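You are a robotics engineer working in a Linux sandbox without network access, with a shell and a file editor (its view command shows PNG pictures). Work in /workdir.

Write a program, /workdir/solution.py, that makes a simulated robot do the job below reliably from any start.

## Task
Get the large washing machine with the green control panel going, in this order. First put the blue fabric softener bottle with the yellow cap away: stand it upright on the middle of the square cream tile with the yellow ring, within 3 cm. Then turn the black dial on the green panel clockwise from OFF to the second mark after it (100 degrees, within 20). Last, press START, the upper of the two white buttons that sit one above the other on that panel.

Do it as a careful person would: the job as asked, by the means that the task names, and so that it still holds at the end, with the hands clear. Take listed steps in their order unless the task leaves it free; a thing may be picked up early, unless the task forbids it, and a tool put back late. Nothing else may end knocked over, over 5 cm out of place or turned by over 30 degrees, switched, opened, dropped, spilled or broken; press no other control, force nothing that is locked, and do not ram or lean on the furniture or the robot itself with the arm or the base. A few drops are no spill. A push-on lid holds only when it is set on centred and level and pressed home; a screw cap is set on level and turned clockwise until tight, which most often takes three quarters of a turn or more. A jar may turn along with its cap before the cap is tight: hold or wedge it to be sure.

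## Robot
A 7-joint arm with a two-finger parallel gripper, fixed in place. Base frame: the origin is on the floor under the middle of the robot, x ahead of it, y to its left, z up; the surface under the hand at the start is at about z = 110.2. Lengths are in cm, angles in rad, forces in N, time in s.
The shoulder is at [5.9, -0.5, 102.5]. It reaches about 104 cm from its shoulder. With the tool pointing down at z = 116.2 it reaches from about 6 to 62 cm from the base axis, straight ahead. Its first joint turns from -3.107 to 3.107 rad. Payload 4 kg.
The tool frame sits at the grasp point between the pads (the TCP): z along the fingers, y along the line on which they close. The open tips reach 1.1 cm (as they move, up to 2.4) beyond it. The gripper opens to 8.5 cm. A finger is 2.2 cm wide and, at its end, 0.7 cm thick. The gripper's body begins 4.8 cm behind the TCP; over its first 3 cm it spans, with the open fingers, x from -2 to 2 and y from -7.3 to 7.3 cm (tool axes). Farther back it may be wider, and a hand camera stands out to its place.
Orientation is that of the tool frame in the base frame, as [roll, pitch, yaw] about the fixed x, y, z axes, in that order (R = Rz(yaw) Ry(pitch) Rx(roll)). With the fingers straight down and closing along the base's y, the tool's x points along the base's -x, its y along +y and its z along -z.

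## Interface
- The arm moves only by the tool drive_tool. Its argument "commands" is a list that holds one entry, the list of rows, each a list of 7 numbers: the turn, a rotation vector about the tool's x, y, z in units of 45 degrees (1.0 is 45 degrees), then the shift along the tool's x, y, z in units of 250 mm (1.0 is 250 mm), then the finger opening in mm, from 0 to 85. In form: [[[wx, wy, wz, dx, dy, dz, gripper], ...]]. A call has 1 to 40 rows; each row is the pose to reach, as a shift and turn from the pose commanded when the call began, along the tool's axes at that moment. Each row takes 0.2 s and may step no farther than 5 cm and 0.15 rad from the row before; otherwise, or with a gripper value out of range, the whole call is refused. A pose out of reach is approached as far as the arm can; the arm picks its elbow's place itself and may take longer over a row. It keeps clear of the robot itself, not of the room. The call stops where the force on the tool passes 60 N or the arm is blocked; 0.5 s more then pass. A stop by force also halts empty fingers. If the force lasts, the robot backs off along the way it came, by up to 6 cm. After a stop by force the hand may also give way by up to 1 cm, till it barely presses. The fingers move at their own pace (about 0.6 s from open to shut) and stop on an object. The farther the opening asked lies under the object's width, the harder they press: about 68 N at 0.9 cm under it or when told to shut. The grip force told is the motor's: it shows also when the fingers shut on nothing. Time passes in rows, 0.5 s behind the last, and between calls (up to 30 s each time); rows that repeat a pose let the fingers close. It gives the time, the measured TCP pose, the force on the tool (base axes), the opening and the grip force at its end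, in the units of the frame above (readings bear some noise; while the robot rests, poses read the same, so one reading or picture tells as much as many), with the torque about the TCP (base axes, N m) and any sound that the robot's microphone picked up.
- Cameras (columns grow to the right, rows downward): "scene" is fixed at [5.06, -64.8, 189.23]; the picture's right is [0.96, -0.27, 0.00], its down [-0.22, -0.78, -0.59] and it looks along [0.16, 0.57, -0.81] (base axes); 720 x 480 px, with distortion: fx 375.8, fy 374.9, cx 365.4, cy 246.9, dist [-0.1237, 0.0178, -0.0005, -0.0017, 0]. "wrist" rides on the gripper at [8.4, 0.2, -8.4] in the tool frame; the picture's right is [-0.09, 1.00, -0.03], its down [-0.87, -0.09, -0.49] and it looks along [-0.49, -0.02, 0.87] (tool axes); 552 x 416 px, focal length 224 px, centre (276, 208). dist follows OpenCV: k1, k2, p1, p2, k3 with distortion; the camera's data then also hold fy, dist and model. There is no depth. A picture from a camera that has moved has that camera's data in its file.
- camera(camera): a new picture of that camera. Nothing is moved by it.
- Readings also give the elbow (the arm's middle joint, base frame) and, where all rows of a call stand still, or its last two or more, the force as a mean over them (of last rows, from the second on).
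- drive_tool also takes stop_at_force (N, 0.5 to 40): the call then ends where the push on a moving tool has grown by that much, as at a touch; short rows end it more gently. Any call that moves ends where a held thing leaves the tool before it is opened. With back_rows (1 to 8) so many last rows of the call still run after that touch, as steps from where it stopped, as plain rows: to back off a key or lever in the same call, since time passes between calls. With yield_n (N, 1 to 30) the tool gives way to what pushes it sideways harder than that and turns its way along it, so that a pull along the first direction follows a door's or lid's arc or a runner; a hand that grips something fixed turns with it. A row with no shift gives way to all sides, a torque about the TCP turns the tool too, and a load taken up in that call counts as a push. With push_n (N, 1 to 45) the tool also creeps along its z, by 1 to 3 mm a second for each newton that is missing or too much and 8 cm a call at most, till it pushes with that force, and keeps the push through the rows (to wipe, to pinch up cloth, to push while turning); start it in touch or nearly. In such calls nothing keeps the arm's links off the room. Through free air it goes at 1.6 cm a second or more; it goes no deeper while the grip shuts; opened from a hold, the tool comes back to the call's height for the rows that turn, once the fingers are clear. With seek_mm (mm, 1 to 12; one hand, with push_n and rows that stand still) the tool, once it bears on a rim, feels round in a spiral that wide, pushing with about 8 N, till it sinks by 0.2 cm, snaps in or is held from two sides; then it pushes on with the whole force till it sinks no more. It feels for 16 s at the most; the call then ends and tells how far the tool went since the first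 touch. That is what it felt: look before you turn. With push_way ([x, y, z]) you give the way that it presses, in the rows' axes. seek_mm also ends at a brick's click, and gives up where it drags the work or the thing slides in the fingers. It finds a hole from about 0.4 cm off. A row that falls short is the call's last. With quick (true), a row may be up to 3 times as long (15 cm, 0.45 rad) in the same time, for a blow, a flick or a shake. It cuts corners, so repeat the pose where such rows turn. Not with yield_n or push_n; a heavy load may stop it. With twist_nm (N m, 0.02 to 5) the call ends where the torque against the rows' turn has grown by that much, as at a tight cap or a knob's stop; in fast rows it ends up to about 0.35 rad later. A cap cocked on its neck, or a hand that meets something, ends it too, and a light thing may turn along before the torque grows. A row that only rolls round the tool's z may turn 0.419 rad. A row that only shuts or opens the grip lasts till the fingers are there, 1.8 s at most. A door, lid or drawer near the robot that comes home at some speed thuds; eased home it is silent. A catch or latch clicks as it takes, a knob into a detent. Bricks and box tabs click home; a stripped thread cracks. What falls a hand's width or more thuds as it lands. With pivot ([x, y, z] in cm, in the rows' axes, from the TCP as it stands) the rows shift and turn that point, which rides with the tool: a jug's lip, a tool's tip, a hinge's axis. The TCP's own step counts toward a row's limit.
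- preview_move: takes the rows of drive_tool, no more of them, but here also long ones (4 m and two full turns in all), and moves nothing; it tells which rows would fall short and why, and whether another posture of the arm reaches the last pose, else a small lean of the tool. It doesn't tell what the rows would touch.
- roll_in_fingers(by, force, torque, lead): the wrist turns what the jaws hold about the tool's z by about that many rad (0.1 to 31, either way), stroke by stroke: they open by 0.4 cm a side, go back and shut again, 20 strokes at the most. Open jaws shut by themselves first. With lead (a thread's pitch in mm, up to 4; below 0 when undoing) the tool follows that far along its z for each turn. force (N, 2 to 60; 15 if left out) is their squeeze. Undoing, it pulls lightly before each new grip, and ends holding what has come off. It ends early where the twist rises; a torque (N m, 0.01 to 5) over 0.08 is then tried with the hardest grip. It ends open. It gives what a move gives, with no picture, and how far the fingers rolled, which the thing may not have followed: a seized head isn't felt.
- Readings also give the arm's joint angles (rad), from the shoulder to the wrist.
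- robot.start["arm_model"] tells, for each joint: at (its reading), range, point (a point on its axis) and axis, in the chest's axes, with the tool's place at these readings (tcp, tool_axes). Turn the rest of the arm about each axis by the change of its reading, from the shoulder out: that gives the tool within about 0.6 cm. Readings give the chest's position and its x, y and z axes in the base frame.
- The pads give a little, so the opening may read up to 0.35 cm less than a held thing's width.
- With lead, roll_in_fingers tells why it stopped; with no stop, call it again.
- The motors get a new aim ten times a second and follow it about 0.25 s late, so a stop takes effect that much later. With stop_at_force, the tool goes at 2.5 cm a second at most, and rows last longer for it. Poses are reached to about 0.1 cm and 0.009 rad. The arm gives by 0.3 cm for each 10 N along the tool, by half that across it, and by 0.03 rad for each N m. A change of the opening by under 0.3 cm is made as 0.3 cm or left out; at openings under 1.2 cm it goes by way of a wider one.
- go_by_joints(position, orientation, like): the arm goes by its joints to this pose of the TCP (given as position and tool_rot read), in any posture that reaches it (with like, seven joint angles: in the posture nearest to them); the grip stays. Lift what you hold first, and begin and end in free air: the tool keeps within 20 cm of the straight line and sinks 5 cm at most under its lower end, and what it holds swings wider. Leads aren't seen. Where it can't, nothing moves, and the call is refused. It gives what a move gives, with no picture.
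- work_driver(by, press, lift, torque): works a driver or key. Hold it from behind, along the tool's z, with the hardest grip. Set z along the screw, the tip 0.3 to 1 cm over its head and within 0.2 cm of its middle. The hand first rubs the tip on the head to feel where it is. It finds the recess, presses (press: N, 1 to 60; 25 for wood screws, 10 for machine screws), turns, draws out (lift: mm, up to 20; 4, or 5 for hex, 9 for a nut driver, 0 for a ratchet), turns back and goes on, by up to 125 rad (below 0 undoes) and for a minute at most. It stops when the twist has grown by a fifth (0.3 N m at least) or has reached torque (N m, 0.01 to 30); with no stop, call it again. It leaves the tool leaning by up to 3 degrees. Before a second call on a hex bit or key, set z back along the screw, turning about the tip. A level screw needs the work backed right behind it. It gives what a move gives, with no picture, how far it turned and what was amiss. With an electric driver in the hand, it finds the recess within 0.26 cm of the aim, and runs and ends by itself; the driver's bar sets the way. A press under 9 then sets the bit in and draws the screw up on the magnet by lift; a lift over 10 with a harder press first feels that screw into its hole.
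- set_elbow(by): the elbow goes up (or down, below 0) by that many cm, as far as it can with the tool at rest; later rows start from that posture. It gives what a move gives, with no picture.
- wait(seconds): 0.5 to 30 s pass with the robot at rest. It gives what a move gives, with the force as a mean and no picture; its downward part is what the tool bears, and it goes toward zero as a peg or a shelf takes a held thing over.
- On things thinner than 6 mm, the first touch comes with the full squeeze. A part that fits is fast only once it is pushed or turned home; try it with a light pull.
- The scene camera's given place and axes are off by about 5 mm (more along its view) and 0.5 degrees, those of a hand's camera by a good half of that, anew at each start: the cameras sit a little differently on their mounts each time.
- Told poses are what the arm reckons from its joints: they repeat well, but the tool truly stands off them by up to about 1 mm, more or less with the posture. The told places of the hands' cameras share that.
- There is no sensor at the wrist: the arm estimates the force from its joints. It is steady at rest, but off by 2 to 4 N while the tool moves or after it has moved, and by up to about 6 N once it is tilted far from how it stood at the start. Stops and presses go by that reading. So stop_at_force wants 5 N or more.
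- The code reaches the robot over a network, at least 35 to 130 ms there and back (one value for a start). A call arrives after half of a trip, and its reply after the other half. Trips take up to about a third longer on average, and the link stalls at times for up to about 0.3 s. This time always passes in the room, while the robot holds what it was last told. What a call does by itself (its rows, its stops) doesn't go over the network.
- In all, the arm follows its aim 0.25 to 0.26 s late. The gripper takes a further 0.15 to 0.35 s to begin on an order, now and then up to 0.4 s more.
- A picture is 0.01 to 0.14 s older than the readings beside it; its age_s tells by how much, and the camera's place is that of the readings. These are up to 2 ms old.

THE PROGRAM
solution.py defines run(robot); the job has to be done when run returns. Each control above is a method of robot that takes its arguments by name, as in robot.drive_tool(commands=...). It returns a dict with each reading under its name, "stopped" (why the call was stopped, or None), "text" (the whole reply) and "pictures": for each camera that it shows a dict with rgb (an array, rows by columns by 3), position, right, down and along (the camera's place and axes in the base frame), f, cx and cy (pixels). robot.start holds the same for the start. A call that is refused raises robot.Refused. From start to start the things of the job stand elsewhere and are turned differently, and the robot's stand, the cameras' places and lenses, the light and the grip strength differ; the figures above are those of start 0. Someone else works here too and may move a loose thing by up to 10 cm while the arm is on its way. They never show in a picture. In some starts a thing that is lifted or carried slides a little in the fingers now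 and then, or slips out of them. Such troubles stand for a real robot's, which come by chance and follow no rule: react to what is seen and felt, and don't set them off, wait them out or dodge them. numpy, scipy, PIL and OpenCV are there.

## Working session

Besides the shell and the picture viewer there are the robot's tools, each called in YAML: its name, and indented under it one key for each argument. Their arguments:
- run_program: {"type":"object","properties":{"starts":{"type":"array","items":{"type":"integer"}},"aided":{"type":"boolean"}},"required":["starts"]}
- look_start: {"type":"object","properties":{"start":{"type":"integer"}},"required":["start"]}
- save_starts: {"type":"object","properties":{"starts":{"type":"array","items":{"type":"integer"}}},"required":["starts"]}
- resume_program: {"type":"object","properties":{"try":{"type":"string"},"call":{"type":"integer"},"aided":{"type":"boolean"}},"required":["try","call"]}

Start 0 reads:
clock: 0.0
position: [36.9, -5.29, 112.79]
tool_rot: [-3.142, -0.005, -3.141]
ft_force: [-0.3, 0.1, 0.1]
moment: [-0.01, -0.03, 0.0]
width: 8.52
finger_force: 0.0
joint angles: [-0.171, 0.002, 0.003, 1.595, 0.0, 1.55, -2.967]
elbow: [5.99, -0.52, 144.59]
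chest position: [-0.02, -0.01, 102.46]
chest axes: [[1.0, 0.0, 0.0001], [0.0, 1.0, 0.0], [-0.0001, 0.0, 1.0]]
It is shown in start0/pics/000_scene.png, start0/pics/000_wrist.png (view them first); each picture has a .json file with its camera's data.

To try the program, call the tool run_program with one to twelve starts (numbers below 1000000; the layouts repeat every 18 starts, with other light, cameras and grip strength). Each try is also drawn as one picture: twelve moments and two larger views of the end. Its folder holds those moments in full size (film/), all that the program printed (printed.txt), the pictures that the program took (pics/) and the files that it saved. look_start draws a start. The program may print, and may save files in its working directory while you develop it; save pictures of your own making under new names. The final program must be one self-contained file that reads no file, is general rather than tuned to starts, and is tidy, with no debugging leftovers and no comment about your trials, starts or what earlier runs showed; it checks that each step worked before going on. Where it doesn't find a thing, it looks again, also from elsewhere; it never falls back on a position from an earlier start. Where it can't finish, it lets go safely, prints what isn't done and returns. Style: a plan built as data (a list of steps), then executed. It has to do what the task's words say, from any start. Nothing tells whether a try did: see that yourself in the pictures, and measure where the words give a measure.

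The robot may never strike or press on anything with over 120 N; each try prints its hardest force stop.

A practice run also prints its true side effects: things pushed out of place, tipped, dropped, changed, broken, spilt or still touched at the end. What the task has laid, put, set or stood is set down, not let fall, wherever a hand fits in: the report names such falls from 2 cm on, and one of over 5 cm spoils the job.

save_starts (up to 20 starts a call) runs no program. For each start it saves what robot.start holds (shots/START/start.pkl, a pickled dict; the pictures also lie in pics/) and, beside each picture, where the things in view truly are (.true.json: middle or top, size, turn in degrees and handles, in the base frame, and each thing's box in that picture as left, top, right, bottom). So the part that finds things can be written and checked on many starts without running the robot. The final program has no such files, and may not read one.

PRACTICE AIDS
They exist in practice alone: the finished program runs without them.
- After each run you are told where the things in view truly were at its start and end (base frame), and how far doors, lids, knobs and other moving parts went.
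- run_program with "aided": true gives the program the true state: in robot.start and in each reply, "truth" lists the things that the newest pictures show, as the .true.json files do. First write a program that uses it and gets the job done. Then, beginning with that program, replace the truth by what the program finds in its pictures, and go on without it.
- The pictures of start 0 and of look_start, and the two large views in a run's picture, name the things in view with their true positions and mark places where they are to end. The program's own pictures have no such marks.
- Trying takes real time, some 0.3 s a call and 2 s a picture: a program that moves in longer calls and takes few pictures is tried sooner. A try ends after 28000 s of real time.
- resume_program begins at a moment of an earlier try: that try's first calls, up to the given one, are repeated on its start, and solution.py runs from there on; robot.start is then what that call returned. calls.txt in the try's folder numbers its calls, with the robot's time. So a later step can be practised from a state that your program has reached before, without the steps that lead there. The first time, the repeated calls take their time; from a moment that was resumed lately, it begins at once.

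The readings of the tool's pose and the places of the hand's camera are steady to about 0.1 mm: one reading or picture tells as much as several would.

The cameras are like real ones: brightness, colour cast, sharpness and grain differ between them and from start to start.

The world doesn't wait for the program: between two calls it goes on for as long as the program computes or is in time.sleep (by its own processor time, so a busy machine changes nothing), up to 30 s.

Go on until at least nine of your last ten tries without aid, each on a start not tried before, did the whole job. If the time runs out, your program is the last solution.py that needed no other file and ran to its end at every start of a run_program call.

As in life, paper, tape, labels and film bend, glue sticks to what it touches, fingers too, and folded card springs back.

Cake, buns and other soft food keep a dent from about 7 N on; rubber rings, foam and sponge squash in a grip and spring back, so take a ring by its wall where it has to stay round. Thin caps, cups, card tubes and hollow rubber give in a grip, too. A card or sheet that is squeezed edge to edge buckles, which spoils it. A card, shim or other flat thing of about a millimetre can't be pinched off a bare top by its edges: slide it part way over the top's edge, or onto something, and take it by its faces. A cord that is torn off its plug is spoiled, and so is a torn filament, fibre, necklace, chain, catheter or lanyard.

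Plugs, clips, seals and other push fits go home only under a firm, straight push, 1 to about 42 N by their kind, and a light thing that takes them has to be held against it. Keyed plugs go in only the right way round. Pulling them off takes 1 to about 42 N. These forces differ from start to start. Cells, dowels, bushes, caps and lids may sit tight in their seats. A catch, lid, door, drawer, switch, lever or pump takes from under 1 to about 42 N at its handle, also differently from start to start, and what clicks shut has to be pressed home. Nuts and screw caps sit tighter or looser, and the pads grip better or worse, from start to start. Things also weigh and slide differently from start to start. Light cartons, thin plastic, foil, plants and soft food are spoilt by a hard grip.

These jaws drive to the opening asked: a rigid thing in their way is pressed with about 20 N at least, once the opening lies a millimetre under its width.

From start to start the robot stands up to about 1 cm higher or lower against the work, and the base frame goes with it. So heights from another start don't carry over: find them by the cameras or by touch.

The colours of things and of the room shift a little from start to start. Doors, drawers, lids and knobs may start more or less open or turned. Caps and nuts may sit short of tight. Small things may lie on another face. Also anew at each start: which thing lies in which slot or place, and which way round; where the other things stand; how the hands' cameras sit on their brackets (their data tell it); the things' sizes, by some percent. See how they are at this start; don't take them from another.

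```bash
cd /workdir; ls -laR . | head -50; cat start0/pics/*.json; nproc; free -g; python -c "import cv2, scipy, numpy; print(cv2.__version__, scipy.__version__, numpy.__version__)"
```

```text
.:
total 16
drwxr-xr-x  4 agent agent 4096 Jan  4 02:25 .
drwxr-xr-x 22 root  root  4096 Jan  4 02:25 ..
drwxr-xr-x  2 agent agent 4096 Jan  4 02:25 pics
drwxr-xr-x  3 agent agent 4096 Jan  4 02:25 start0

./pics:
total 8
drwxr-xr-x 2 agent agent 4096 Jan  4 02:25 .
drwxr-xr-x 4 agent agent 4096 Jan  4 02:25 ..

./start0:
total 12
drwxr-xr-x 3 agent agent 4096 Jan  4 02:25 .
drwxr-xr-x 4 agent agent 4096 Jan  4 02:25 ..
drwxr-xr-x 2 agent agent 4096 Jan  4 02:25 pics

./start0/pics:
total 740
drwxr-xr-x 2 agent agent   4096 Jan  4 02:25 .
drwxr-xr-x 3 agent agent   4096 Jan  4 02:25 ..
-rw-r--r-- 1 agent agent    273 Jan  1  1970 000_scene.json
-rw-r--r-- 1 agent agent 461972 Jan  1  1970 000_scene.png
-rw-r--r-- 1 agent agent    197 Jan  1  1970 000_wrist.json
-rw-r--r-- 1 agent agent 275359 Jan  1  1970 000_wrist.png
{"position": [5.06, -64.8, 189.23], "right": [0.9636, -0.2672, 0.0], "down": [-0.2152, -0.7761, -0.5927], "along": [0.1584, 0.5712, -0.8054], "f": 375.8, "cx": 365.4, "cy": 246.9, "fy": 374.9, "dist": [-0.1237, 0.0178, -0.0005, -0.0017, 0], "model": "radial", "age_s": 0.1}{"position": [28.55, -5.27, 121.23], "right": [0.0914, 0.9954, 0.0265], "down": [0.8717, -0.0928, 0.4811], "along": [0.4814, -0.0209, -0.8763], "f": 224.4, "cx": 276.0, "cy": 208.0, "age_s": 0.118}2
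               total        used        free      shared  buff/cache   available
Mem:               3           0           3           0           0           3
Swap:              0           0           0
4.12.0 1.16.1 2.3.5
```

View /workdir/start0/pics/000_scene.png

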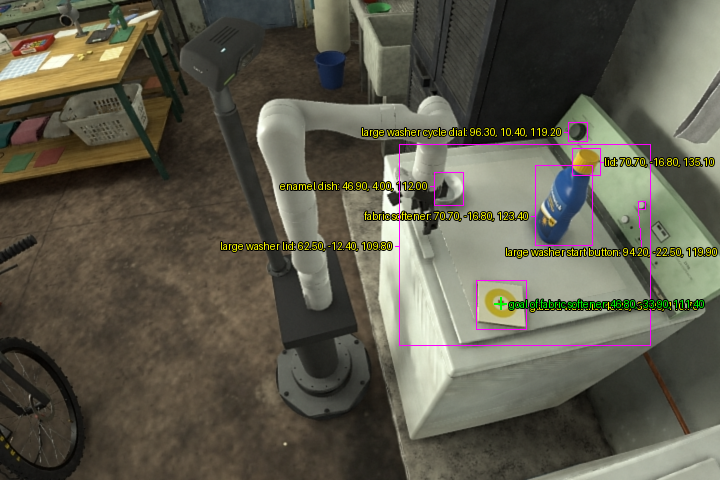

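View /workdir/start0/pics/000_wrist.png

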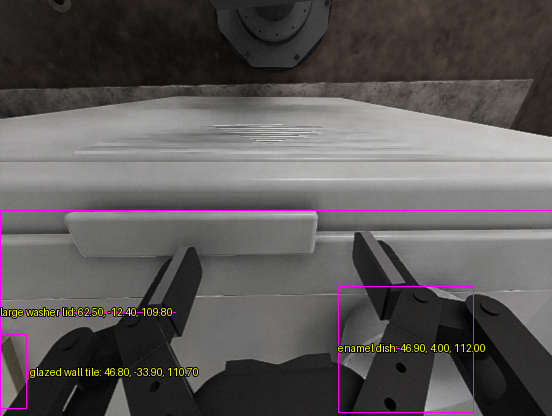

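save_starts:
  starts: [0,1,2,3,4,5,6,7,8,9,10,11,12,13,14,15,16,17]

```text
shots/0: start.pkl, pics/000_scene.true.json, pics/000_wrist.true.json
shots/1: start.pkl, pics/000_scene.true.json, pics/000_wrist.true.json
shots/2: start.pkl, pics/000_scene.true.json, pics/000_wrist.true.json
shots/3: start.pkl, pics/000_scene.true.json, pics/000_wrist.true.json
shots/4: start.pkl, pics/000_scene.true.json, pics/000_wrist.true.json
shots/5: start.pkl, pics/000_scene.true.json, pics/000_wrist.true.json
shots/6: start.pkl, pics/000_scene.true.json, pics/000_wrist.true.json
shots/7: start.pkl, pics/000_scene.true.json, pics/000_wrist.true.json
shots/8: start.pkl, pics/000_scene.true.json, pics/000_wrist.true.json
shots/9: start.pkl, pics/000_scene.true.json, pics/000_wrist.true.json
shots/10: start.pkl, pics/000_scene.true.json, pics/000_wrist.true.json
shots/11: start.pkl, pics/000_scene.true.json, pics/000_wrist.true.json
shots/12: start.pkl, pics/000_scene.true.json, pics/000_wrist.true.json
shots/13: start.pkl, pics/000_scene.true.json, pics/000_wrist.true.json
shots/14: start.pkl, pics/000_scene.true.json, pics/000_wrist.true.json
shots/15: start.pkl, pics/000_scene.true.json, pics/000_wrist.true.json
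shots/16: start.pkl, pics/000_scene.true.json, pics/000_wrist.true.json
shots/17: start.pkl, pics/000_scene.true.json, pics/000_wrist.true.json
```

```bash
cd /workdir; ls -R shots | head -30; cat shots/0/pics/*.true.json
```

```text
shots:
0
1
10
11
12
13
14
15
16
17
2
3
4
5
6
7
8
9

shots/0:
pics
start.pkl

shots/0/pics:
000_scene.json
000_scene.png
000_scene.true.json
000_wrist.json
000_wrist.png
{"time_s": 0.0, "things": [{"name": "fabric softener", "centre": [70.7, -16.8, 123.4], "size": [11.2, 6.6, 26.3], "yaw": -110.0, "tilt": 0, "foot_top_z": [110.2, 136.5], "box": [535, 165, 592, 245]}, {"name": "glazed wall tile", "centre": [46.8, -33.9, 110.7], "size": [11.0, 11.0, 0.9], "yaw": 155.0, "tilt": 0, "foot_top_z": [110.2, 111.1], "box": [476, 280, 526, 329]}, {"name": "large washer cycle dial", "centre": [96.3, 10.4, 119.2], "handles": [[95.7, 10.5, 119.5]], "moves": "turns", "axis": [0.94, -0.09, -0.34], "pivot": [97.3, 10.3, 118.8], "now": 0.0, "shut_open": [0.0, 250.0], "box": [568, 122, 587, 141]}, {"name": "large washer start button", "centre": [94.2, -22.5, 119.9], "handles": [[93.9, -22.5, 120.0]], "moves": "slides", "axis": [0.94, -0.09, -0.34], "now": -0.0, "shut_open": [0.0, 0.3], "box": [638, 201, 645, 209]}, {"name": "enamel dish", "centre": [46.9, 4.0, 112.0], "size": [12.4, 12.1, 3.6], "yaw": 167.0, "tilt": 0, "foot_top_z": [110.2, 113.9], "box": [434, 172, 463, 205]}, {"name": "large washer lid", "centre": [62.5, -12.4, 109.8], "handles": [[35.4, -9.8, 110.5]], "moves": "turns", "axis": [0.1, 1.0, 0.0], "pivot": [88.9, -15.0, 110.1], "now": -0.0, "shut_open": [0.0, 100.0], "box": [399, 144, 650, 345]}, {"name": "lid", "centre": [70.7, -16.8, 135.1], "size": [5.0, 5.0, 3.6], "yaw": -110.0, "tilt": 0, "foot_top_z": [133.3, 136.9], "box": [572, 148, 600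, 175]}]}{"time_s": 0.0, "things": [{"name": "fabric softener", "centre": [70.7, -16.8, 123.4], "size": [11.2, 6.6, 26.3], "yaw": -110.0, "tilt": 0, "foot_top_z": [110.2, 136.5]}, {"name": "glazed wall tile", "centre": [46.8, -33.9, 110.7], "size": [11.0, 11.0, 0.9], "yaw": 155.0, "tilt": 0, "foot_top_z": [110.2, 111.1], "box": [0, 334, 26, 408]}, {"name": "large washer cycle dial", "centre": [96.3, 10.4, 119.2], "handles": [[95.7, 10.5, 119.5]], "moves": "turns", "axis": [0.94, -0.09, -0.34], "pivot": [97.3, 10.3, 118.8], "now": 0.0, "shut_open": [0.0, 250.0]}, {"name": "large washer start button", "centre": [94.2, -22.5, 119.9], "handles": [[93.9, -22.5, 120.0]], "moves": "slides", "axis": [0.94, -0.09, -0.34], "now": -0.0, "shut_open": [0.0, 0.3]}, {"name": "enamel dish", "centre": [46.9, 4.0, 112.0], "size": [12.4, 12.1, 3.6], "yaw": 167.0, "tilt": 0, "foot_top_z": [110.2, 113.9], "box": [338, 286, 473, 412]}, {"name": "large washer lid", "centre": [62.5, -12.4, 109.8], "handles": [[35.4, -9.8, 110.5]], "moves": "turns", "axis": [0.1, 1.0, 0.0], "pivot": [88.9, -15.0, 110.1], "now": -0.0, "shut_open": [0.0, 100.0], "box": [0, 210, 552, 416]}, {"name": "lid", "centre": [70.7, -16.8, 135.1], "size": [5.0, 5.0, 3.6], "yaw": -110.0, "tilt": 0, "foot_top_z": [133.3, 136.9]}]}
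```

```bash
cd /workdir; cat > dump.py <<'E'
import pickle, json, numpy as np, sys
d=pickle.load(open('shots/0/start.pkl','rb'))
for k,v in d.items():
    if k=='pictures':
        for c,p in v.items(): print(c,{a:(b if a!='rgb' else b.shape) for a,b in p.items()})
    else: print(k,':',v)
for s in range(18):
    d=pickle.load(open(f'shots/{s}/start.pkl','rb'))
    t=json.load(open(f'shots/{s}/pics/000_scene.true.json'))['things']
    print('---',s,d['position'],d['tool_rot'],d['pictures']['scene']['position'],d['pictures']['scene']['f'])
    for o in t:
        print('   ',o['name'],o['centre'],o.get('size',''),o.get('yaw',''),o.get('foot_top_z',''),o.get('axis',''),o.get('now',''),o.get('handles',''),o.get('pivot',''))
E
python dump.py
python - <<'E'
from PIL import Image
for k in range(3):
    M=Image.new('RGB',(1440,1440))
    for i in range(6):
        M.paste(Image.open(f'/workdir/shots/{k*6+i}/pics/000_scene.png'),((i%2)*720,(i//2)*480))
    M.save(f'/workdir/m{k}.png')
E
```

```text
stopped : None
text : clock: 0.0
position: [36.9, -5.29, 112.79]
tool_rot: [-3.142, -0.005, -3.141]
ft_force: [-0.3, 0.1, 0.1]
moment: [-0.01, -0.03, 0.0]
width: 8.52
finger_force: 0.0
joint angles: [-0.171, 0.002, 0.003, 1.595, 0.0, 1.55, -2.967]
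elbow: [5.99, -0.52, 144.59]
chest position: [-0.02, -0.01, 102.46]
chest axes: [[1.0, 0.0, 0.0001], [0.0, 1.0, 0.0], [-0.0001, 0.0, 1.0]]
clock : 0.0
position : [36.9, -5.29, 112.79]
tool_rot : [-3.142, -0.005, -3.141]
ft_force : [-0.3, 0.1, 0.1]
moment : [-0.01, -0.03, 0.0]
width : 8.52
finger_force : 0.0
joint angles : [-0.171, 0.002, 0.003, 1.595, 0.0, 1.55, -2.967]
elbow : [5.99, -0.52, 144.59]
chest position : [-0.02, -0.01, 102.46]
chest axes : [[1.0, 0.0, 0.0001], [0.0, 1.0, 0.0], [-0.0001, 0.0, 1.0]]
scene {'position': array([  5.06, -64.8 , 189.23]), 'right': array([ 0.9636, -0.2672,  0.    ]), 'down': array([-0.2152, -0.7761, -0.5927]), 'along': array([ 0.1584,  0.5712, -0.8054]), 'f': 375.8, 'cx': 365.4, 'cy': 246.9, 'fy': 374.9, 'dist': array([-0.1237,  0.0178, -0.0005, -0.0017,  0.    ]), 'model': 'radial', 'age_s': 0.1, 'rgb': (480, 720, 3)}
wrist {'position': array([ 28.55,  -5.27, 121.23]), 'right': array([0.0914, 0.9954, 0.0265]), 'down': array([ 0.8717, -0.0928,  0.4811]), 'along': array([ 0.4814, -0.0209, -0.8763]), 'f': 224.4, 'cx': 276.0, 'cy': 208.0, 'age_s': 0.118, 'rgb': (416, 552, 3)}
arm_model : {'at': [-0.17157, 0.00209, 0.00279, 1.59453, 0.00017, 1.5495, -2.96758], 'range': [[-3.05433, 3.05433], [-2.19911, 2.19911], [-3.05433, 3.05433], [0.03491, 2.53073], [-3.05433, 3.05433], [-2.04204, 2.04204], [-3.05433, 3.05433]], 'point': [[6.01, 0.0, -12.84], [5.92, -0.53, 0.0], [5.85, -1.17, 21.04], [6.01, -0.55, 42.08], [26.64, -3.53, 41.53], [37.07, -5.35, 41.26], [37.0, -5.32, 24.51]], 'axis': [[0.0001, 0.0, 1.0], [0.1707, 0.9853, 0.0], [-0.0021, 0.0004, -1.0], [0.1734, 0.9849, 0.0], [-0.9845, 0.1733, 0.026], [0.1734, 0.9849, -0.0002], [0.0047, -0.0006, 1.0]], 'slides': [False, False, False, False, False, False, False], 'tcp': [36.93, -5.32, 10.31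], 'tool_axes': [[-1.0, 0.0002, 0.0047], [0.0002, 1.0, 0.0006], [-0.0047, 0.0006, -1.0]]}
--- 0 [36.9, -5.29, 112.79] [-3.142, -0.005, -3.141] [  5.06 -64.8  189.23] 375.8
    fabric softener [70.7, -16.8, 123.4] [11.2, 6.6, 26.3] -110.0 [110.2, 136.5]    
    glazed wall tile [46.8, -33.9, 110.7] [11.0, 11.0, 0.9] 155.0 [110.2, 111.1]    
    large washer cycle dial [96.3, 10.4, 119.2]    [0.94, -0.09, -0.34] 0.0 [[95.7, 10.5, 119.5]] [97.3, 10.3, 118.8]
    large washer start button [94.2, -22.5, 119.9]    [0.94, -0.09, -0.34] -0.0 [[93.9, -22.5, 120.0]] 
    enamel dish [46.9, 4.0, 112.0] [12.4, 12.1, 3.6] 167.0 [110.2, 113.9]    
    large washer lid [62.5, -12.4, 109.8]    [0.1, 1.0, 0.0] -0.0 [[35.4, -9.8, 110.5]] [88.9, -15.0, 110.1]
    lid [70.7, -16.8, 135.1] [5.0, 5.0, 3.6] -110.0 [133.3, 136.9]    
--- 1 [49.86, 1.34, 112.85] [3.141, -0.002, 3.141] [  5.22 -49.86 190.36] 411.9
    fabric softener [76.7, 5.7, 124.5] [11.2, 6.6, 26.3] -92.0 [111.3, 137.6]    
    glazed wall tile [70.6, -18.5, 111.8] [11.0, 11.0, 0.9] -162.0 [111.3, 112.2]    
    large washer cycle dial [92.5, 25.8, 120.3]    [0.94, 0.08, -0.34] 0.0 [[91.9, 25.7, 120.5]] [93.6, 25.9, 119.9]
    large washer start button [96.7, -7.0, 121.0]    [0.94, 0.08, -0.34] -0.0 [[96.3, -7.0, 121.1]] 
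    large washer lid [63.6, -2.9, 110.8]    [-0.09, 1.0, 0.0] -0.0 [[36.4, -5.4, 111.6]] [90.0, -0.6, 111.2]
    enamel dish [63.5, 17.8, 113.1] [12.4, 12.1, 3.6] 132.0 [111.3, 114.9]    
    lid [76.7, 5.7, 136.2] [5.0, 5.0, 3.6] -92.0 [134.4, 138.0]    
--- 2 [49.27, 6.92, 112.98] [-3.141, 0.001, 3.14] [ 22.27  49.96 172.98] 373.3
    fabric softener [65.6, 38.3, 123.1] [11.2, 6.6, 26.3] -58.0 [109.9, 136.2]    
    glazed wall tile [72.8, 26.2, 110.4] [11.0, 11.0, 0.9] -139.0 [109.9, 110.8]    
    large washer cycle dial [54.9, 76.7, 118.9]    [0.69, 0.64, -0.34] 0.0 [[54.4, 76.3, 119.2]] [55.7, 77.4, 118.5]
    large washer start button [78.1, 53.3, 119.6]    [0.69, 0.64, -0.34] -0.0 [[77.9, 53.0, 119.7]] 
    large washer lid [49.4, 36.3, 109.5]    [-0.68, 0.73, 0.0] -0.0 [[29.4, 17.8, 110.2]] [69.0, 54.3, 109.8]
    lid [65.6, 38.3, 134.8] [5.0, 5.0, 3.6] -58.0 [133.0, 136.6]    
--- 3 [49.17, 7.57, 112.89] [3.14, -0.002, 3.14] [  5.18 -50.   172.73] 429.0
    fabric softener [59.1, -57.8, 122.9] [11.2, 6.6, 26.3] -152.0 [109.7, 136.0]    
    glazed wall tile [20.2, -60.3, 110.2] [11.0, 11.0, 0.9] 143.0 [109.7, 110.6]    
    large washer cycle dial [80.0, -51.9, 118.8]    [0.65, -0.68, -0.34] 0.0 [[79.6, -51.4, 119.0]] [80.8, -52.6, 118.4]
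    large washer start button [57.1, -75.6, 119.4]    [0.65, -0.68, -0.34] -0.0 [[56.8, -75.4, 119.5]] 
    black cabinet right door [81.0, -8.6, 110.4]    [0.0, 0.0, 1.0] 0.0 [[83.0, -0.2, 107.8]] [68.8, -20.3, 10.8]
--- 4 [48.26, -12.53, 112.93] [3.142, 0.0, -3.141] [ 22.06  49.95 189.98] 322.3
    fabric softener [57.5, 53.6, 124.2] [11.2, 6.6, 26.3] -35.0 [111.0, 137.3]    
    glazed wall tile [56.9, 14.3, 111.5] [11.0, 11.0, 0.9] -121.0 [111.0, 111.9]    
    large washer cycle dial [53.9, 78.0, 120.0]    [0.7, 0.63, -0.34] 0.0 [[53.4, 77.5, 120.3]] [54.7, 78.7, 119.7]
    large washer start button [76.8, 54.1, 120.7]    [0.7, 0.63, -0.34] -0.0 [[76.5, 53.9, 120.8]] 
--- 5 [37.39, -1.35, 112.81] [3.14, -0.003, 3.133] [  5.23  49.89 174.19] 391.6
    fabric softener [65.8, 0.3, 124.3] [11.2, 6.6, 26.3] -111.0 [111.1, 137.4]    
    glazed wall tile [71.3, -27.7, 111.6] [11.0, 11.0, 0.9] -175.0 [111.1, 112.0]    
    large washer cycle dial [93.2, 20.2, 120.2]    [0.94, -0.03, -0.34] 0.0 [[92.5, 20.2, 120.4]] [94.2, 20.1, 119.8]
    large washer start button [93.4, -12.8, 120.8]    [0.94, -0.03, -0.34] -0.0 [[93.0, -12.8, 120.9]] 
    large washer lid [61.0, -4.9, 110.7]    [0.03, 1.0, 0.0] -0.0 [[33.8, -4.1, 111.4]] [87.5, -5.7, 111.0]
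    lid [65.8, 0.3, 136.0] [5.0, 5.0, 3.6] -111.0 [134.2, 137.8]    
    enamel dish [78.0, 13.1, 113.0] [12.4, 12.1, 3.6] 143.0 [111.1, 114.8]    
--- 6 [37.01, -4.96, 112.96] [3.138, 0.002, 3.141] [  5.07 -49.8  188.49] 425.3
    fabric softener [55.5, -10.6, 122.6] [11.2, 6.6, 26.3] -103.0 [109.5, 135.8]    
    glazed wall tile [65.1, -30.8, 109.9] [11.0, 11.0, 0.9] 167.0 [109.5, 110.4]    
    large washer cycle dial [95.3, 9.4, 118.5]    [0.94, -0.09, -0.34] 0.0 [[94.7, 9.4, 118.7]] [96.3, 9.3, 118.1]
    large washer start button [93.5, -23.6, 119.1]    [0.94, -0.09, -0.34] -0.0 [[93.1, -23.6, 119.3]] 
    large washer lid [61.6, -13.7, 109.0]    [0.09, 1.0, 0.0] -0.0 [[34.5, -11.2, 109.7]] [88.1, -16.1, 109.4]
    lid [55.5, -10.6, 134.3] [5.0, 5.0, 3.6] -103.0 [132.5, 136.1]    
    enamel dish [65.0, 8.3, 111.3] [12.4, 12.1, 3.6] 177.0 [109.5, 113.1]    
--- 7 [37.25, 2.51, 112.86] [-3.142, 0.0, 3.142] [  5.15 -65.   188.74] 375.6
    fabric softener [33.9, -44.3, 122.9] [11.2, 6.6, 26.3] -157.0 [109.8, 136.1]    
    glazed wall tile [12.4, -59.4, 110.2] [11.0, 11.0, 0.9] 149.0 [109.8, 110.7]    
    large washer cycle dial [76.4, -58.5, 118.8]    [0.61, -0.72, -0.34] 0.0 [[76.0, -58.0, 119.0]] [77.1, -59.3, 118.4]
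    large washer start button [52.1, -80.8, 119.4]    [0.61, -0.72, -0.34] -0.0 [[51.9, -80.5, 119.5]] 
    enamel dish [49.1, -30.5, 111.6] [12.4, 12.1, 3.6] 105.0 [109.8, 113.4]    
--- 8 [37.19, -2.91, 112.86] [-3.142, -0.003, -3.141] [  5.09 -64.77 189.23] 400.4
    fabric softener [69.6, -8.6, 123.3] [11.2, 6.6, 26.3] -89.0 [110.2, 136.5]    
    glazed wall tile [50.1, -30.9, 110.6] [11.0, 11.0, 0.9] -163.0 [110.2, 111.1]    
    large washer cycle dial [95.5, 17.3, 119.2]    [0.94, -0.02, -0.34] 0.0 [[94.9, 17.4, 119.4]] [96.6, 17.3, 118.8]
    large washer start button [96.2, -15.7, 119.8]    [0.94, -0.02, -0.34] -0.0 [[95.8, -15.7, 120.0]] 
    enamel dish [53.5, 14.2, 112.0] [12.4, 12.1, 3.6] -146.0 [110.2, 113.8]    
    large washer lid [63.7, -8.1, 109.7]    [0.02, 1.0, 0.0] -0.0 [[36.4, -7.7, 110.4]] [90.2, -8.6, 110.1]
    lid [69.6, -8.6, 135.0] [5.0, 5.0, 3.6] -89.0 [133.2, 136.8]    
--- 9 [37.22, 2.58, 112.9] [3.142, 0.0, -3.142] [ 39.99 -64.91 190.13] 402.7
    fabric softener [42.9, -62.1, 124.3] [11.2, 6.6, 26.3] -158.0 [111.2, 137.5]    
    glazed wall tile [7.3, -53.8, 111.6] [11.0, 11.0, 0.9] 148.0 [111.2, 112.1]    
    large washer cycle dial [75.7, -55.1, 120.2]    [0.63, -0.7, -0.34] 0.0 [[75.2, -54.6, 120.4]] [76.4, -55.9, 119.8]
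    large washer start button [52.0, -78.1, 120.8]    [0.63, -0.7, -0.34] -0.0 [[51.8, -77.9, 120.9]] 
    enamel dish [42.3, -25.3, 113.0] [12.4, 12.1, 3.6] 138.0 [111.2, 114.8]    
    black cabinet right door [77.9, -11.8, 111.8]    [0.0, 0.0, 1.0] 0.0 [[80.2, -3.5, 109.3]] [65.4, -23.1, 12.3]
--- 10 [37.38, 0.01, 112.89] [-3.14, 0.0, 3.142] [  5.29 -49.98 189.97] 325.8
    fabric softener [82.6, 4.4, 124.0] [11.2, 6.6, 26.3] -86.0 [110.9, 137.2]    
    glazed wall tile [62.2, -27.2, 111.3] [11.0, 11.0, 0.9] 178.0 [110.9, 111.8]    
    large washer cycle dial [93.8, 24.7, 119.9]    [0.94, 0.06, -0.34] 0.0 [[93.1, 24.7, 120.1]] [94.8, 24.8, 119.5]
    large washer start button [97.0, -8.2, 120.5]    [0.94, 0.06, -0.34] -0.0 [[96.6, -8.2, 120.6]] 
    large washer lid [64.0, -3.2, 110.4]    [-0.06, 1.0, 0.0] -0.0 [[36.8, -4.9, 111.1]] [90.5, -1.6, 110.8]
    enamel dish [62.4, 18.1, 112.7] [12.4, 12.1, 3.6] -130.0 [110.9, 114.5]    
--- 11 [37.34, -0.18, 112.89] [-3.141, 0.0, -3.141] [  5.16 -49.74 189.04] 337.4
    fabric softener [64.9, 1.0, 123.1] [11.2, 6.6, 26.3] -103.0 [109.9, 136.2]    
    glazed wall tile [69.4, -21.3, 110.4] [11.0, 11.0, 0.9] -170.0 [109.9, 110.8]    
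    large washer cycle dial [94.6, 23.1, 118.9]    [0.94, 0.02, -0.34] 0.0 [[94.0, 23.1, 119.2]] [95.7, 23.2, 118.6]
    large washer start button [96.5, -9.8, 119.6]    [0.94, 0.02, -0.34] -0.0 [[96.2, -9.8, 119.7]] 
    large washer lid [63.8, -3.6, 109.5]    [-0.02, 1.0, 0.0] -0.0 [[36.5, -4.2, 110.2]] [90.3, -3.0, 109.8]
    lid [64.9, 1.0, 134.8] [5.0, 5.0, 3.6] -103.0 [133.0, 136.6]    
    enamel dish [66.8, 21.4, 111.7] [12.4, 12.1, 3.6] 168.0 [109.9, 113.6]    
--- 12 [48.88, 8.83, 112.92] [-3.142, 0.0, 3.141] [ 22.17  49.9  188.57] 411.8
    fabric softener [59.2, 52.6, 122.7] [11.2, 6.6, 26.3] -30.0 [109.6, 135.9]    
    glazed wall tile [71.8, 27.8, 110.0] [11.0, 11.0, 0.9] -144.0 [109.6, 110.5]    
    large washer cycle dial [54.9, 78.0, 118.6]    [0.7, 0.63, -0.34] 0.0 [[54.4, 77.6, 118.8]] [55.7, 78.7, 118.2]
    large washer start button [77.8, 54.2, 119.2]    [0.7, 0.63, -0.34] -0.0 [[77.5, 54.0, 119.3]] 
    large washer lid [48.8, 37.6, 109.1]    [-0.67, 0.74, 0.0] -0.0 [[28.5, 19.4, 109.8]] [68.6, 55.4, 109.5]
--- 13 [48.78, -10.21, 112.92] [3.142, 0.0, 3.141] [ 22.23  50.02 190.02] 314.3
    fabric softener [47.6, 33.4, 124.1] [11.2, 6.6, 26.3] -23.0 [111.0, 137.3]    
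    glazed wall tile [52.9, 15.7, 111.4] [11.0, 11.0, 0.9] -132.0 [111.0, 111.9]    
    large washer cycle dial [46.0, 81.9, 120.0]    [0.61, 0.71, -0.34] 0.0 [[45.6, 81.4, 120.2]] [46.7, 82.7, 119.6]
    large washer start button [71.8, 61.3, 120.6]    [0.61, 0.71, -0.34] -0.0 [[71.6, 61.1, 120.8]] 
--- 14 [37.34, -0.82, 112.94] [3.142, 0.0, 3.141] [  5.19 -49.84 172.84] 420.3
    fabric softener [76.9, -4.4, 123.0] [11.2, 6.6, 26.3] -90.0 [109.8, 136.1]    
    glazed wall tile [71.9, -26.9, 110.3] [11.0, 11.0, 0.9] -159.0 [109.8, 110.7]    
    large washer cycle dial [93.9, 23.1, 118.8]    [0.94, 0.03, -0.34] 0.0 [[93.3, 23.1, 119.0]] [95.0, 23.1, 118.4]
    large washer start button [96.2, -9.8, 119.5]    [0.94, 0.03, -0.34] -0.0 [[95.8, -9.9, 119.6]] 
    large washer lid [63.4, -3.9, 109.3]    [-0.03, 1.0, 0.0] -0.0 [[36.1, -4.8, 110.1]] [89.9, -3.1, 109.7]
    enamel dish [69.0, 14.9, 111.6] [12.4, 12.1, 3.6] 132.0 [109.8, 113.4]    
--- 15 [37.08, -4.87, 112.92] [3.141, 0.002, -3.141] [  5.11 -49.88 188.46] 371.0
    fabric softener [79.3, -24.3, 122.6] [11.2, 6.6, 26.3] -79.0 [109.5, 135.8]    
    glazed wall tile [57.3, -33.2, 109.9] [11.0, 11.0, 0.9] 157.0 [109.5, 110.4]    
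    large washer cycle dial [94.5, 13.6, 118.5]    [0.94, -0.07, -0.34] 0.0 [[93.9, 13.6, 118.7]] [95.6, 13.5, 118.1]
    large washer lid [61.3, -10.1, 109.0]    [0.07, 1.0, 0.0] -0.0 [[34.1, -8.2, 109.7]] [87.8, -12.0, 109.4]
    enamel dish [66.2, 4.1, 111.3] [12.4, 12.1, 3.6] -143.0 [109.5, 113.1]    
--- 16 [37.29, -2.33, 112.84] [-3.141, -0.002, 3.141] [  5.08 -64.75 173.34] 364.0
    fabric softener [85.0, -5.9, 123.4] [11.2, 6.6, 26.3] -81.0 [110.3, 136.6]    
    glazed wall tile [48.4, -28.1, 110.7] [11.0, 11.0, 0.9] 179.0 [110.3, 111.2]    
    large washer cycle dial [95.5, 17.4, 119.3]    [0.94, -0.06, -0.34] 0.0 [[94.9, 17.5, 119.5]] [96.6, 17.4, 118.9]
    large washer start button [94.4, -15.6, 119.9]    [0.94, -0.06, -0.34] -0.0 [[94.1, -15.5, 120.0]] 
    enamel dish [47.8, 15.5, 112.1] [12.4, 12.1, 3.6] 135.0 [110.3, 113.9]    
    large washer lid [62.4, -6.3, 109.8]    [0.07, 1.0, 0.0] -0.0 [[35.2, -4.5, 110.5]] [88.9, -8.2, 110.2]
--- 17 [48.24, 11.36, 112.92] [3.141, 0.0, 3.14] [  5.19 -50.02 173.43] 360.0
    fabric softener [47.9, -42.1, 123.6] [11.2, 6.6, 26.3] -121.0 [110.4, 136.7]    
    glazed wall tile [18.9, -52.1, 110.9] [11.0, 11.0, 0.9] 135.0 [110.4, 111.3]    
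    large washer cycle dial [86.2, -45.6, 119.4]    [0.7, -0.62, -0.34] 0.0 [[85.7, -45.2, 119.7]] [87.0, -46.4, 119.1]
    large washer start button [65.1, -71.1, 120.1]    [0.7, -0.62, -0.34] -0.0 [[64.9, -70.9, 120.2]] 
    enamel dish [52.2, -17.9, 112.2] [12.4, 12.1, 3.6] 169.0 [110.4, 114.1]    
    black cabinet right door [83.8, -2.4, 111.1]    [0.0, 0.0, 1.0] 0.0 [[85.2, 6.2, 108.5]] [72.5, -15.0, 11.5]
```

View /workdir/m0.png

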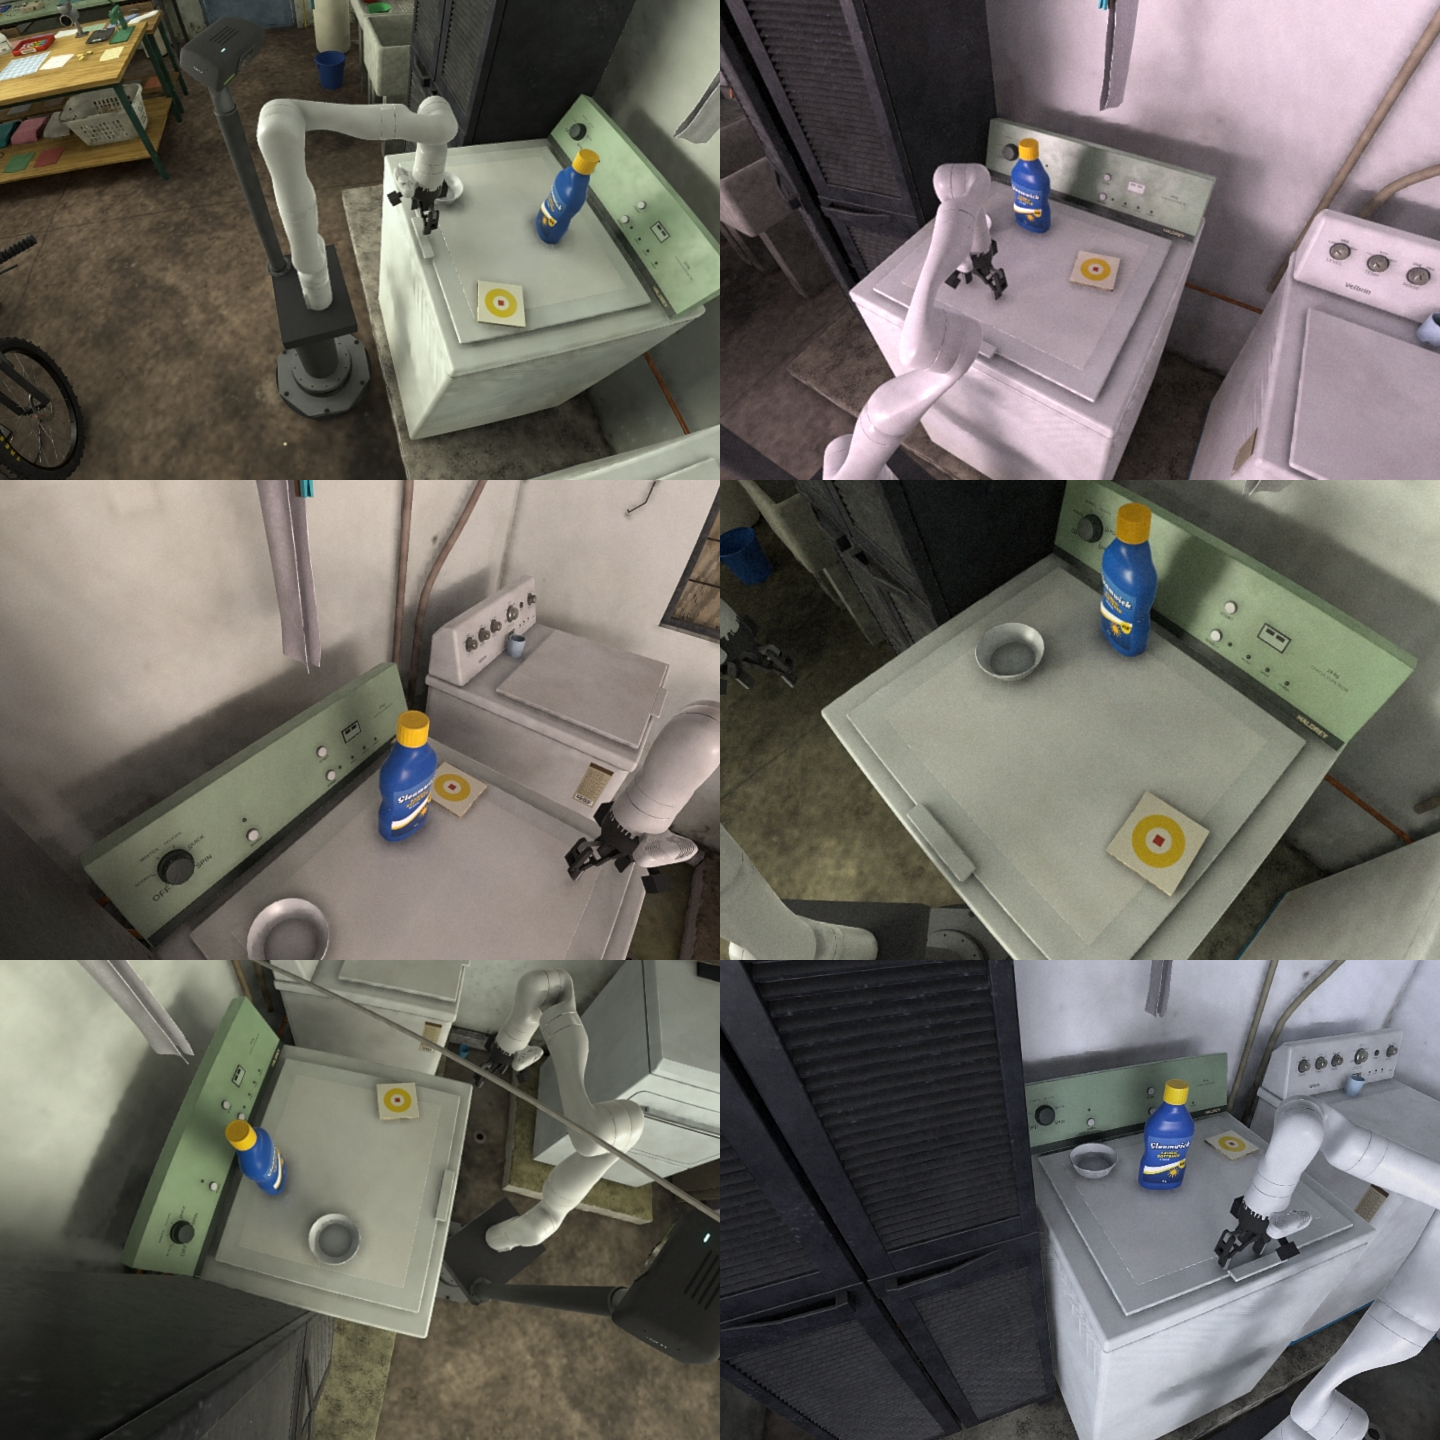

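View /workdir/m1.png

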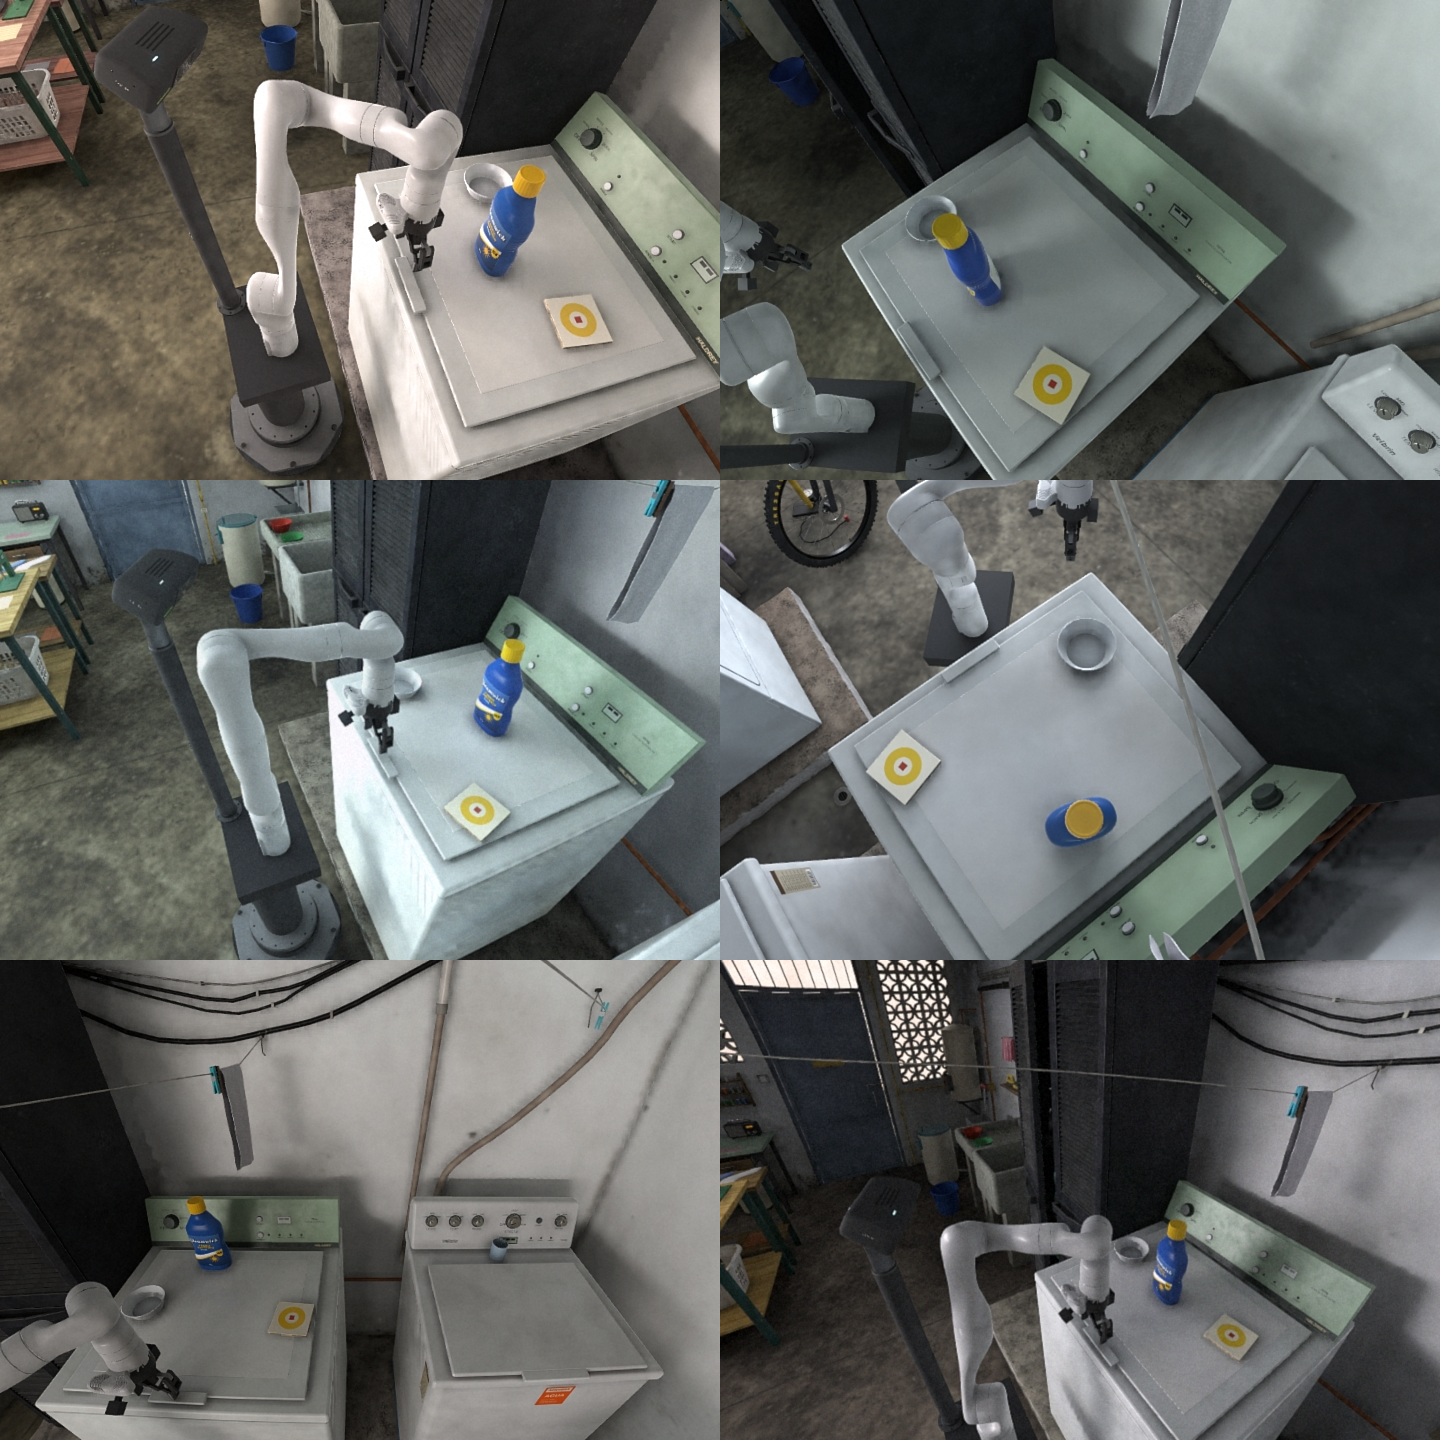

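View /workdir/m2.png

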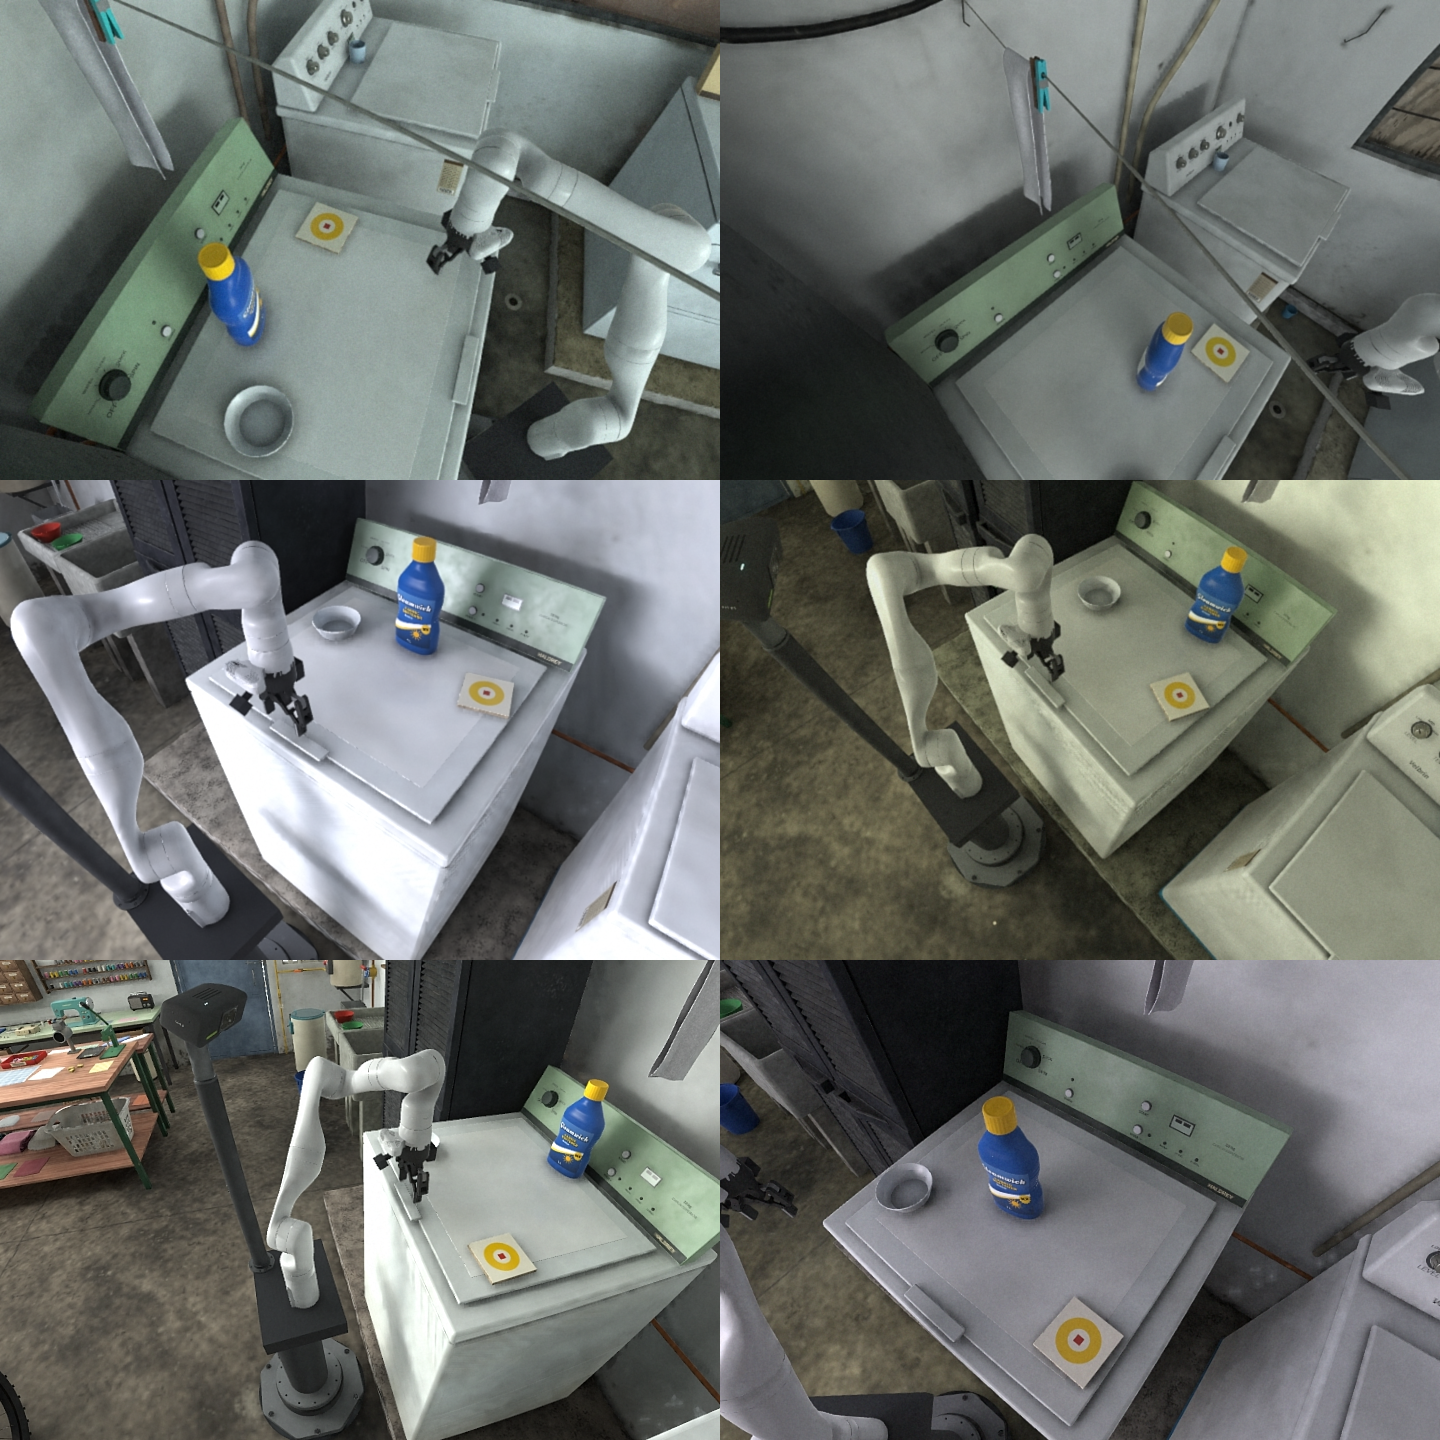

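save_starts:
  starts: [18,19,20,21,22,23,24,25,26,27,28,29,30,31,32,33,34,35,36,54]

```text
shots/18: start.pkl, pics/000_scene.true.json, pics/000_wrist.true.json
shots/19: start.pkl, pics/000_scene.true.json, pics/000_wrist.true.json
shots/20: start.pkl, pics/000_scene.true.json, pics/000_wrist.true.json
shots/21: start.pkl, pics/000_scene.true.json, pics/000_wrist.true.json
shots/22: start.pkl, pics/000_scene.true.json, pics/000_wrist.true.json
shots/23: start.pkl, pics/000_scene.true.json, pics/000_wrist.true.json
shots/24: start.pkl, pics/000_scene.true.json, pics/000_wrist.true.json
shots/25: start.pkl, pics/000_scene.true.json, pics/000_wrist.true.json
shots/26: start.pkl, pics/000_scene.true.json, pics/000_wrist.true.json
shots/27: start.pkl, pics/000_scene.true.json, pics/000_wrist.true.json
shots/28: start.pkl, pics/000_scene.true.json, pics/000_wrist.true.json
shots/29: start.pkl, pics/000_scene.true.json, pics/000_wrist.true.json
shots/30: start.pkl, pics/000_scene.true.json, pics/000_wrist.true.json
shots/31: start.pkl, pics/000_scene.true.json, pics/000_wrist.true.json
shots/32: start.pkl, pics/000_scene.true.json, pics/000_wrist.true.json
shots/33: start.pkl, pics/000_scene.true.json, pics/000_wrist.true.json
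shots/34: start.pkl, pics/000_scene.true.json, pics/000_wrist.true.json
shots/35: start.pkl, pics/000_scene.true.json, pics/000_wrist.true.json
shots/36: start.pkl, pics/000_scene.true.json, pics/000_wrist.true.json
shots/54: start.pkl, pics/000_scene.true.json, pics/000_wrist.true.json
```

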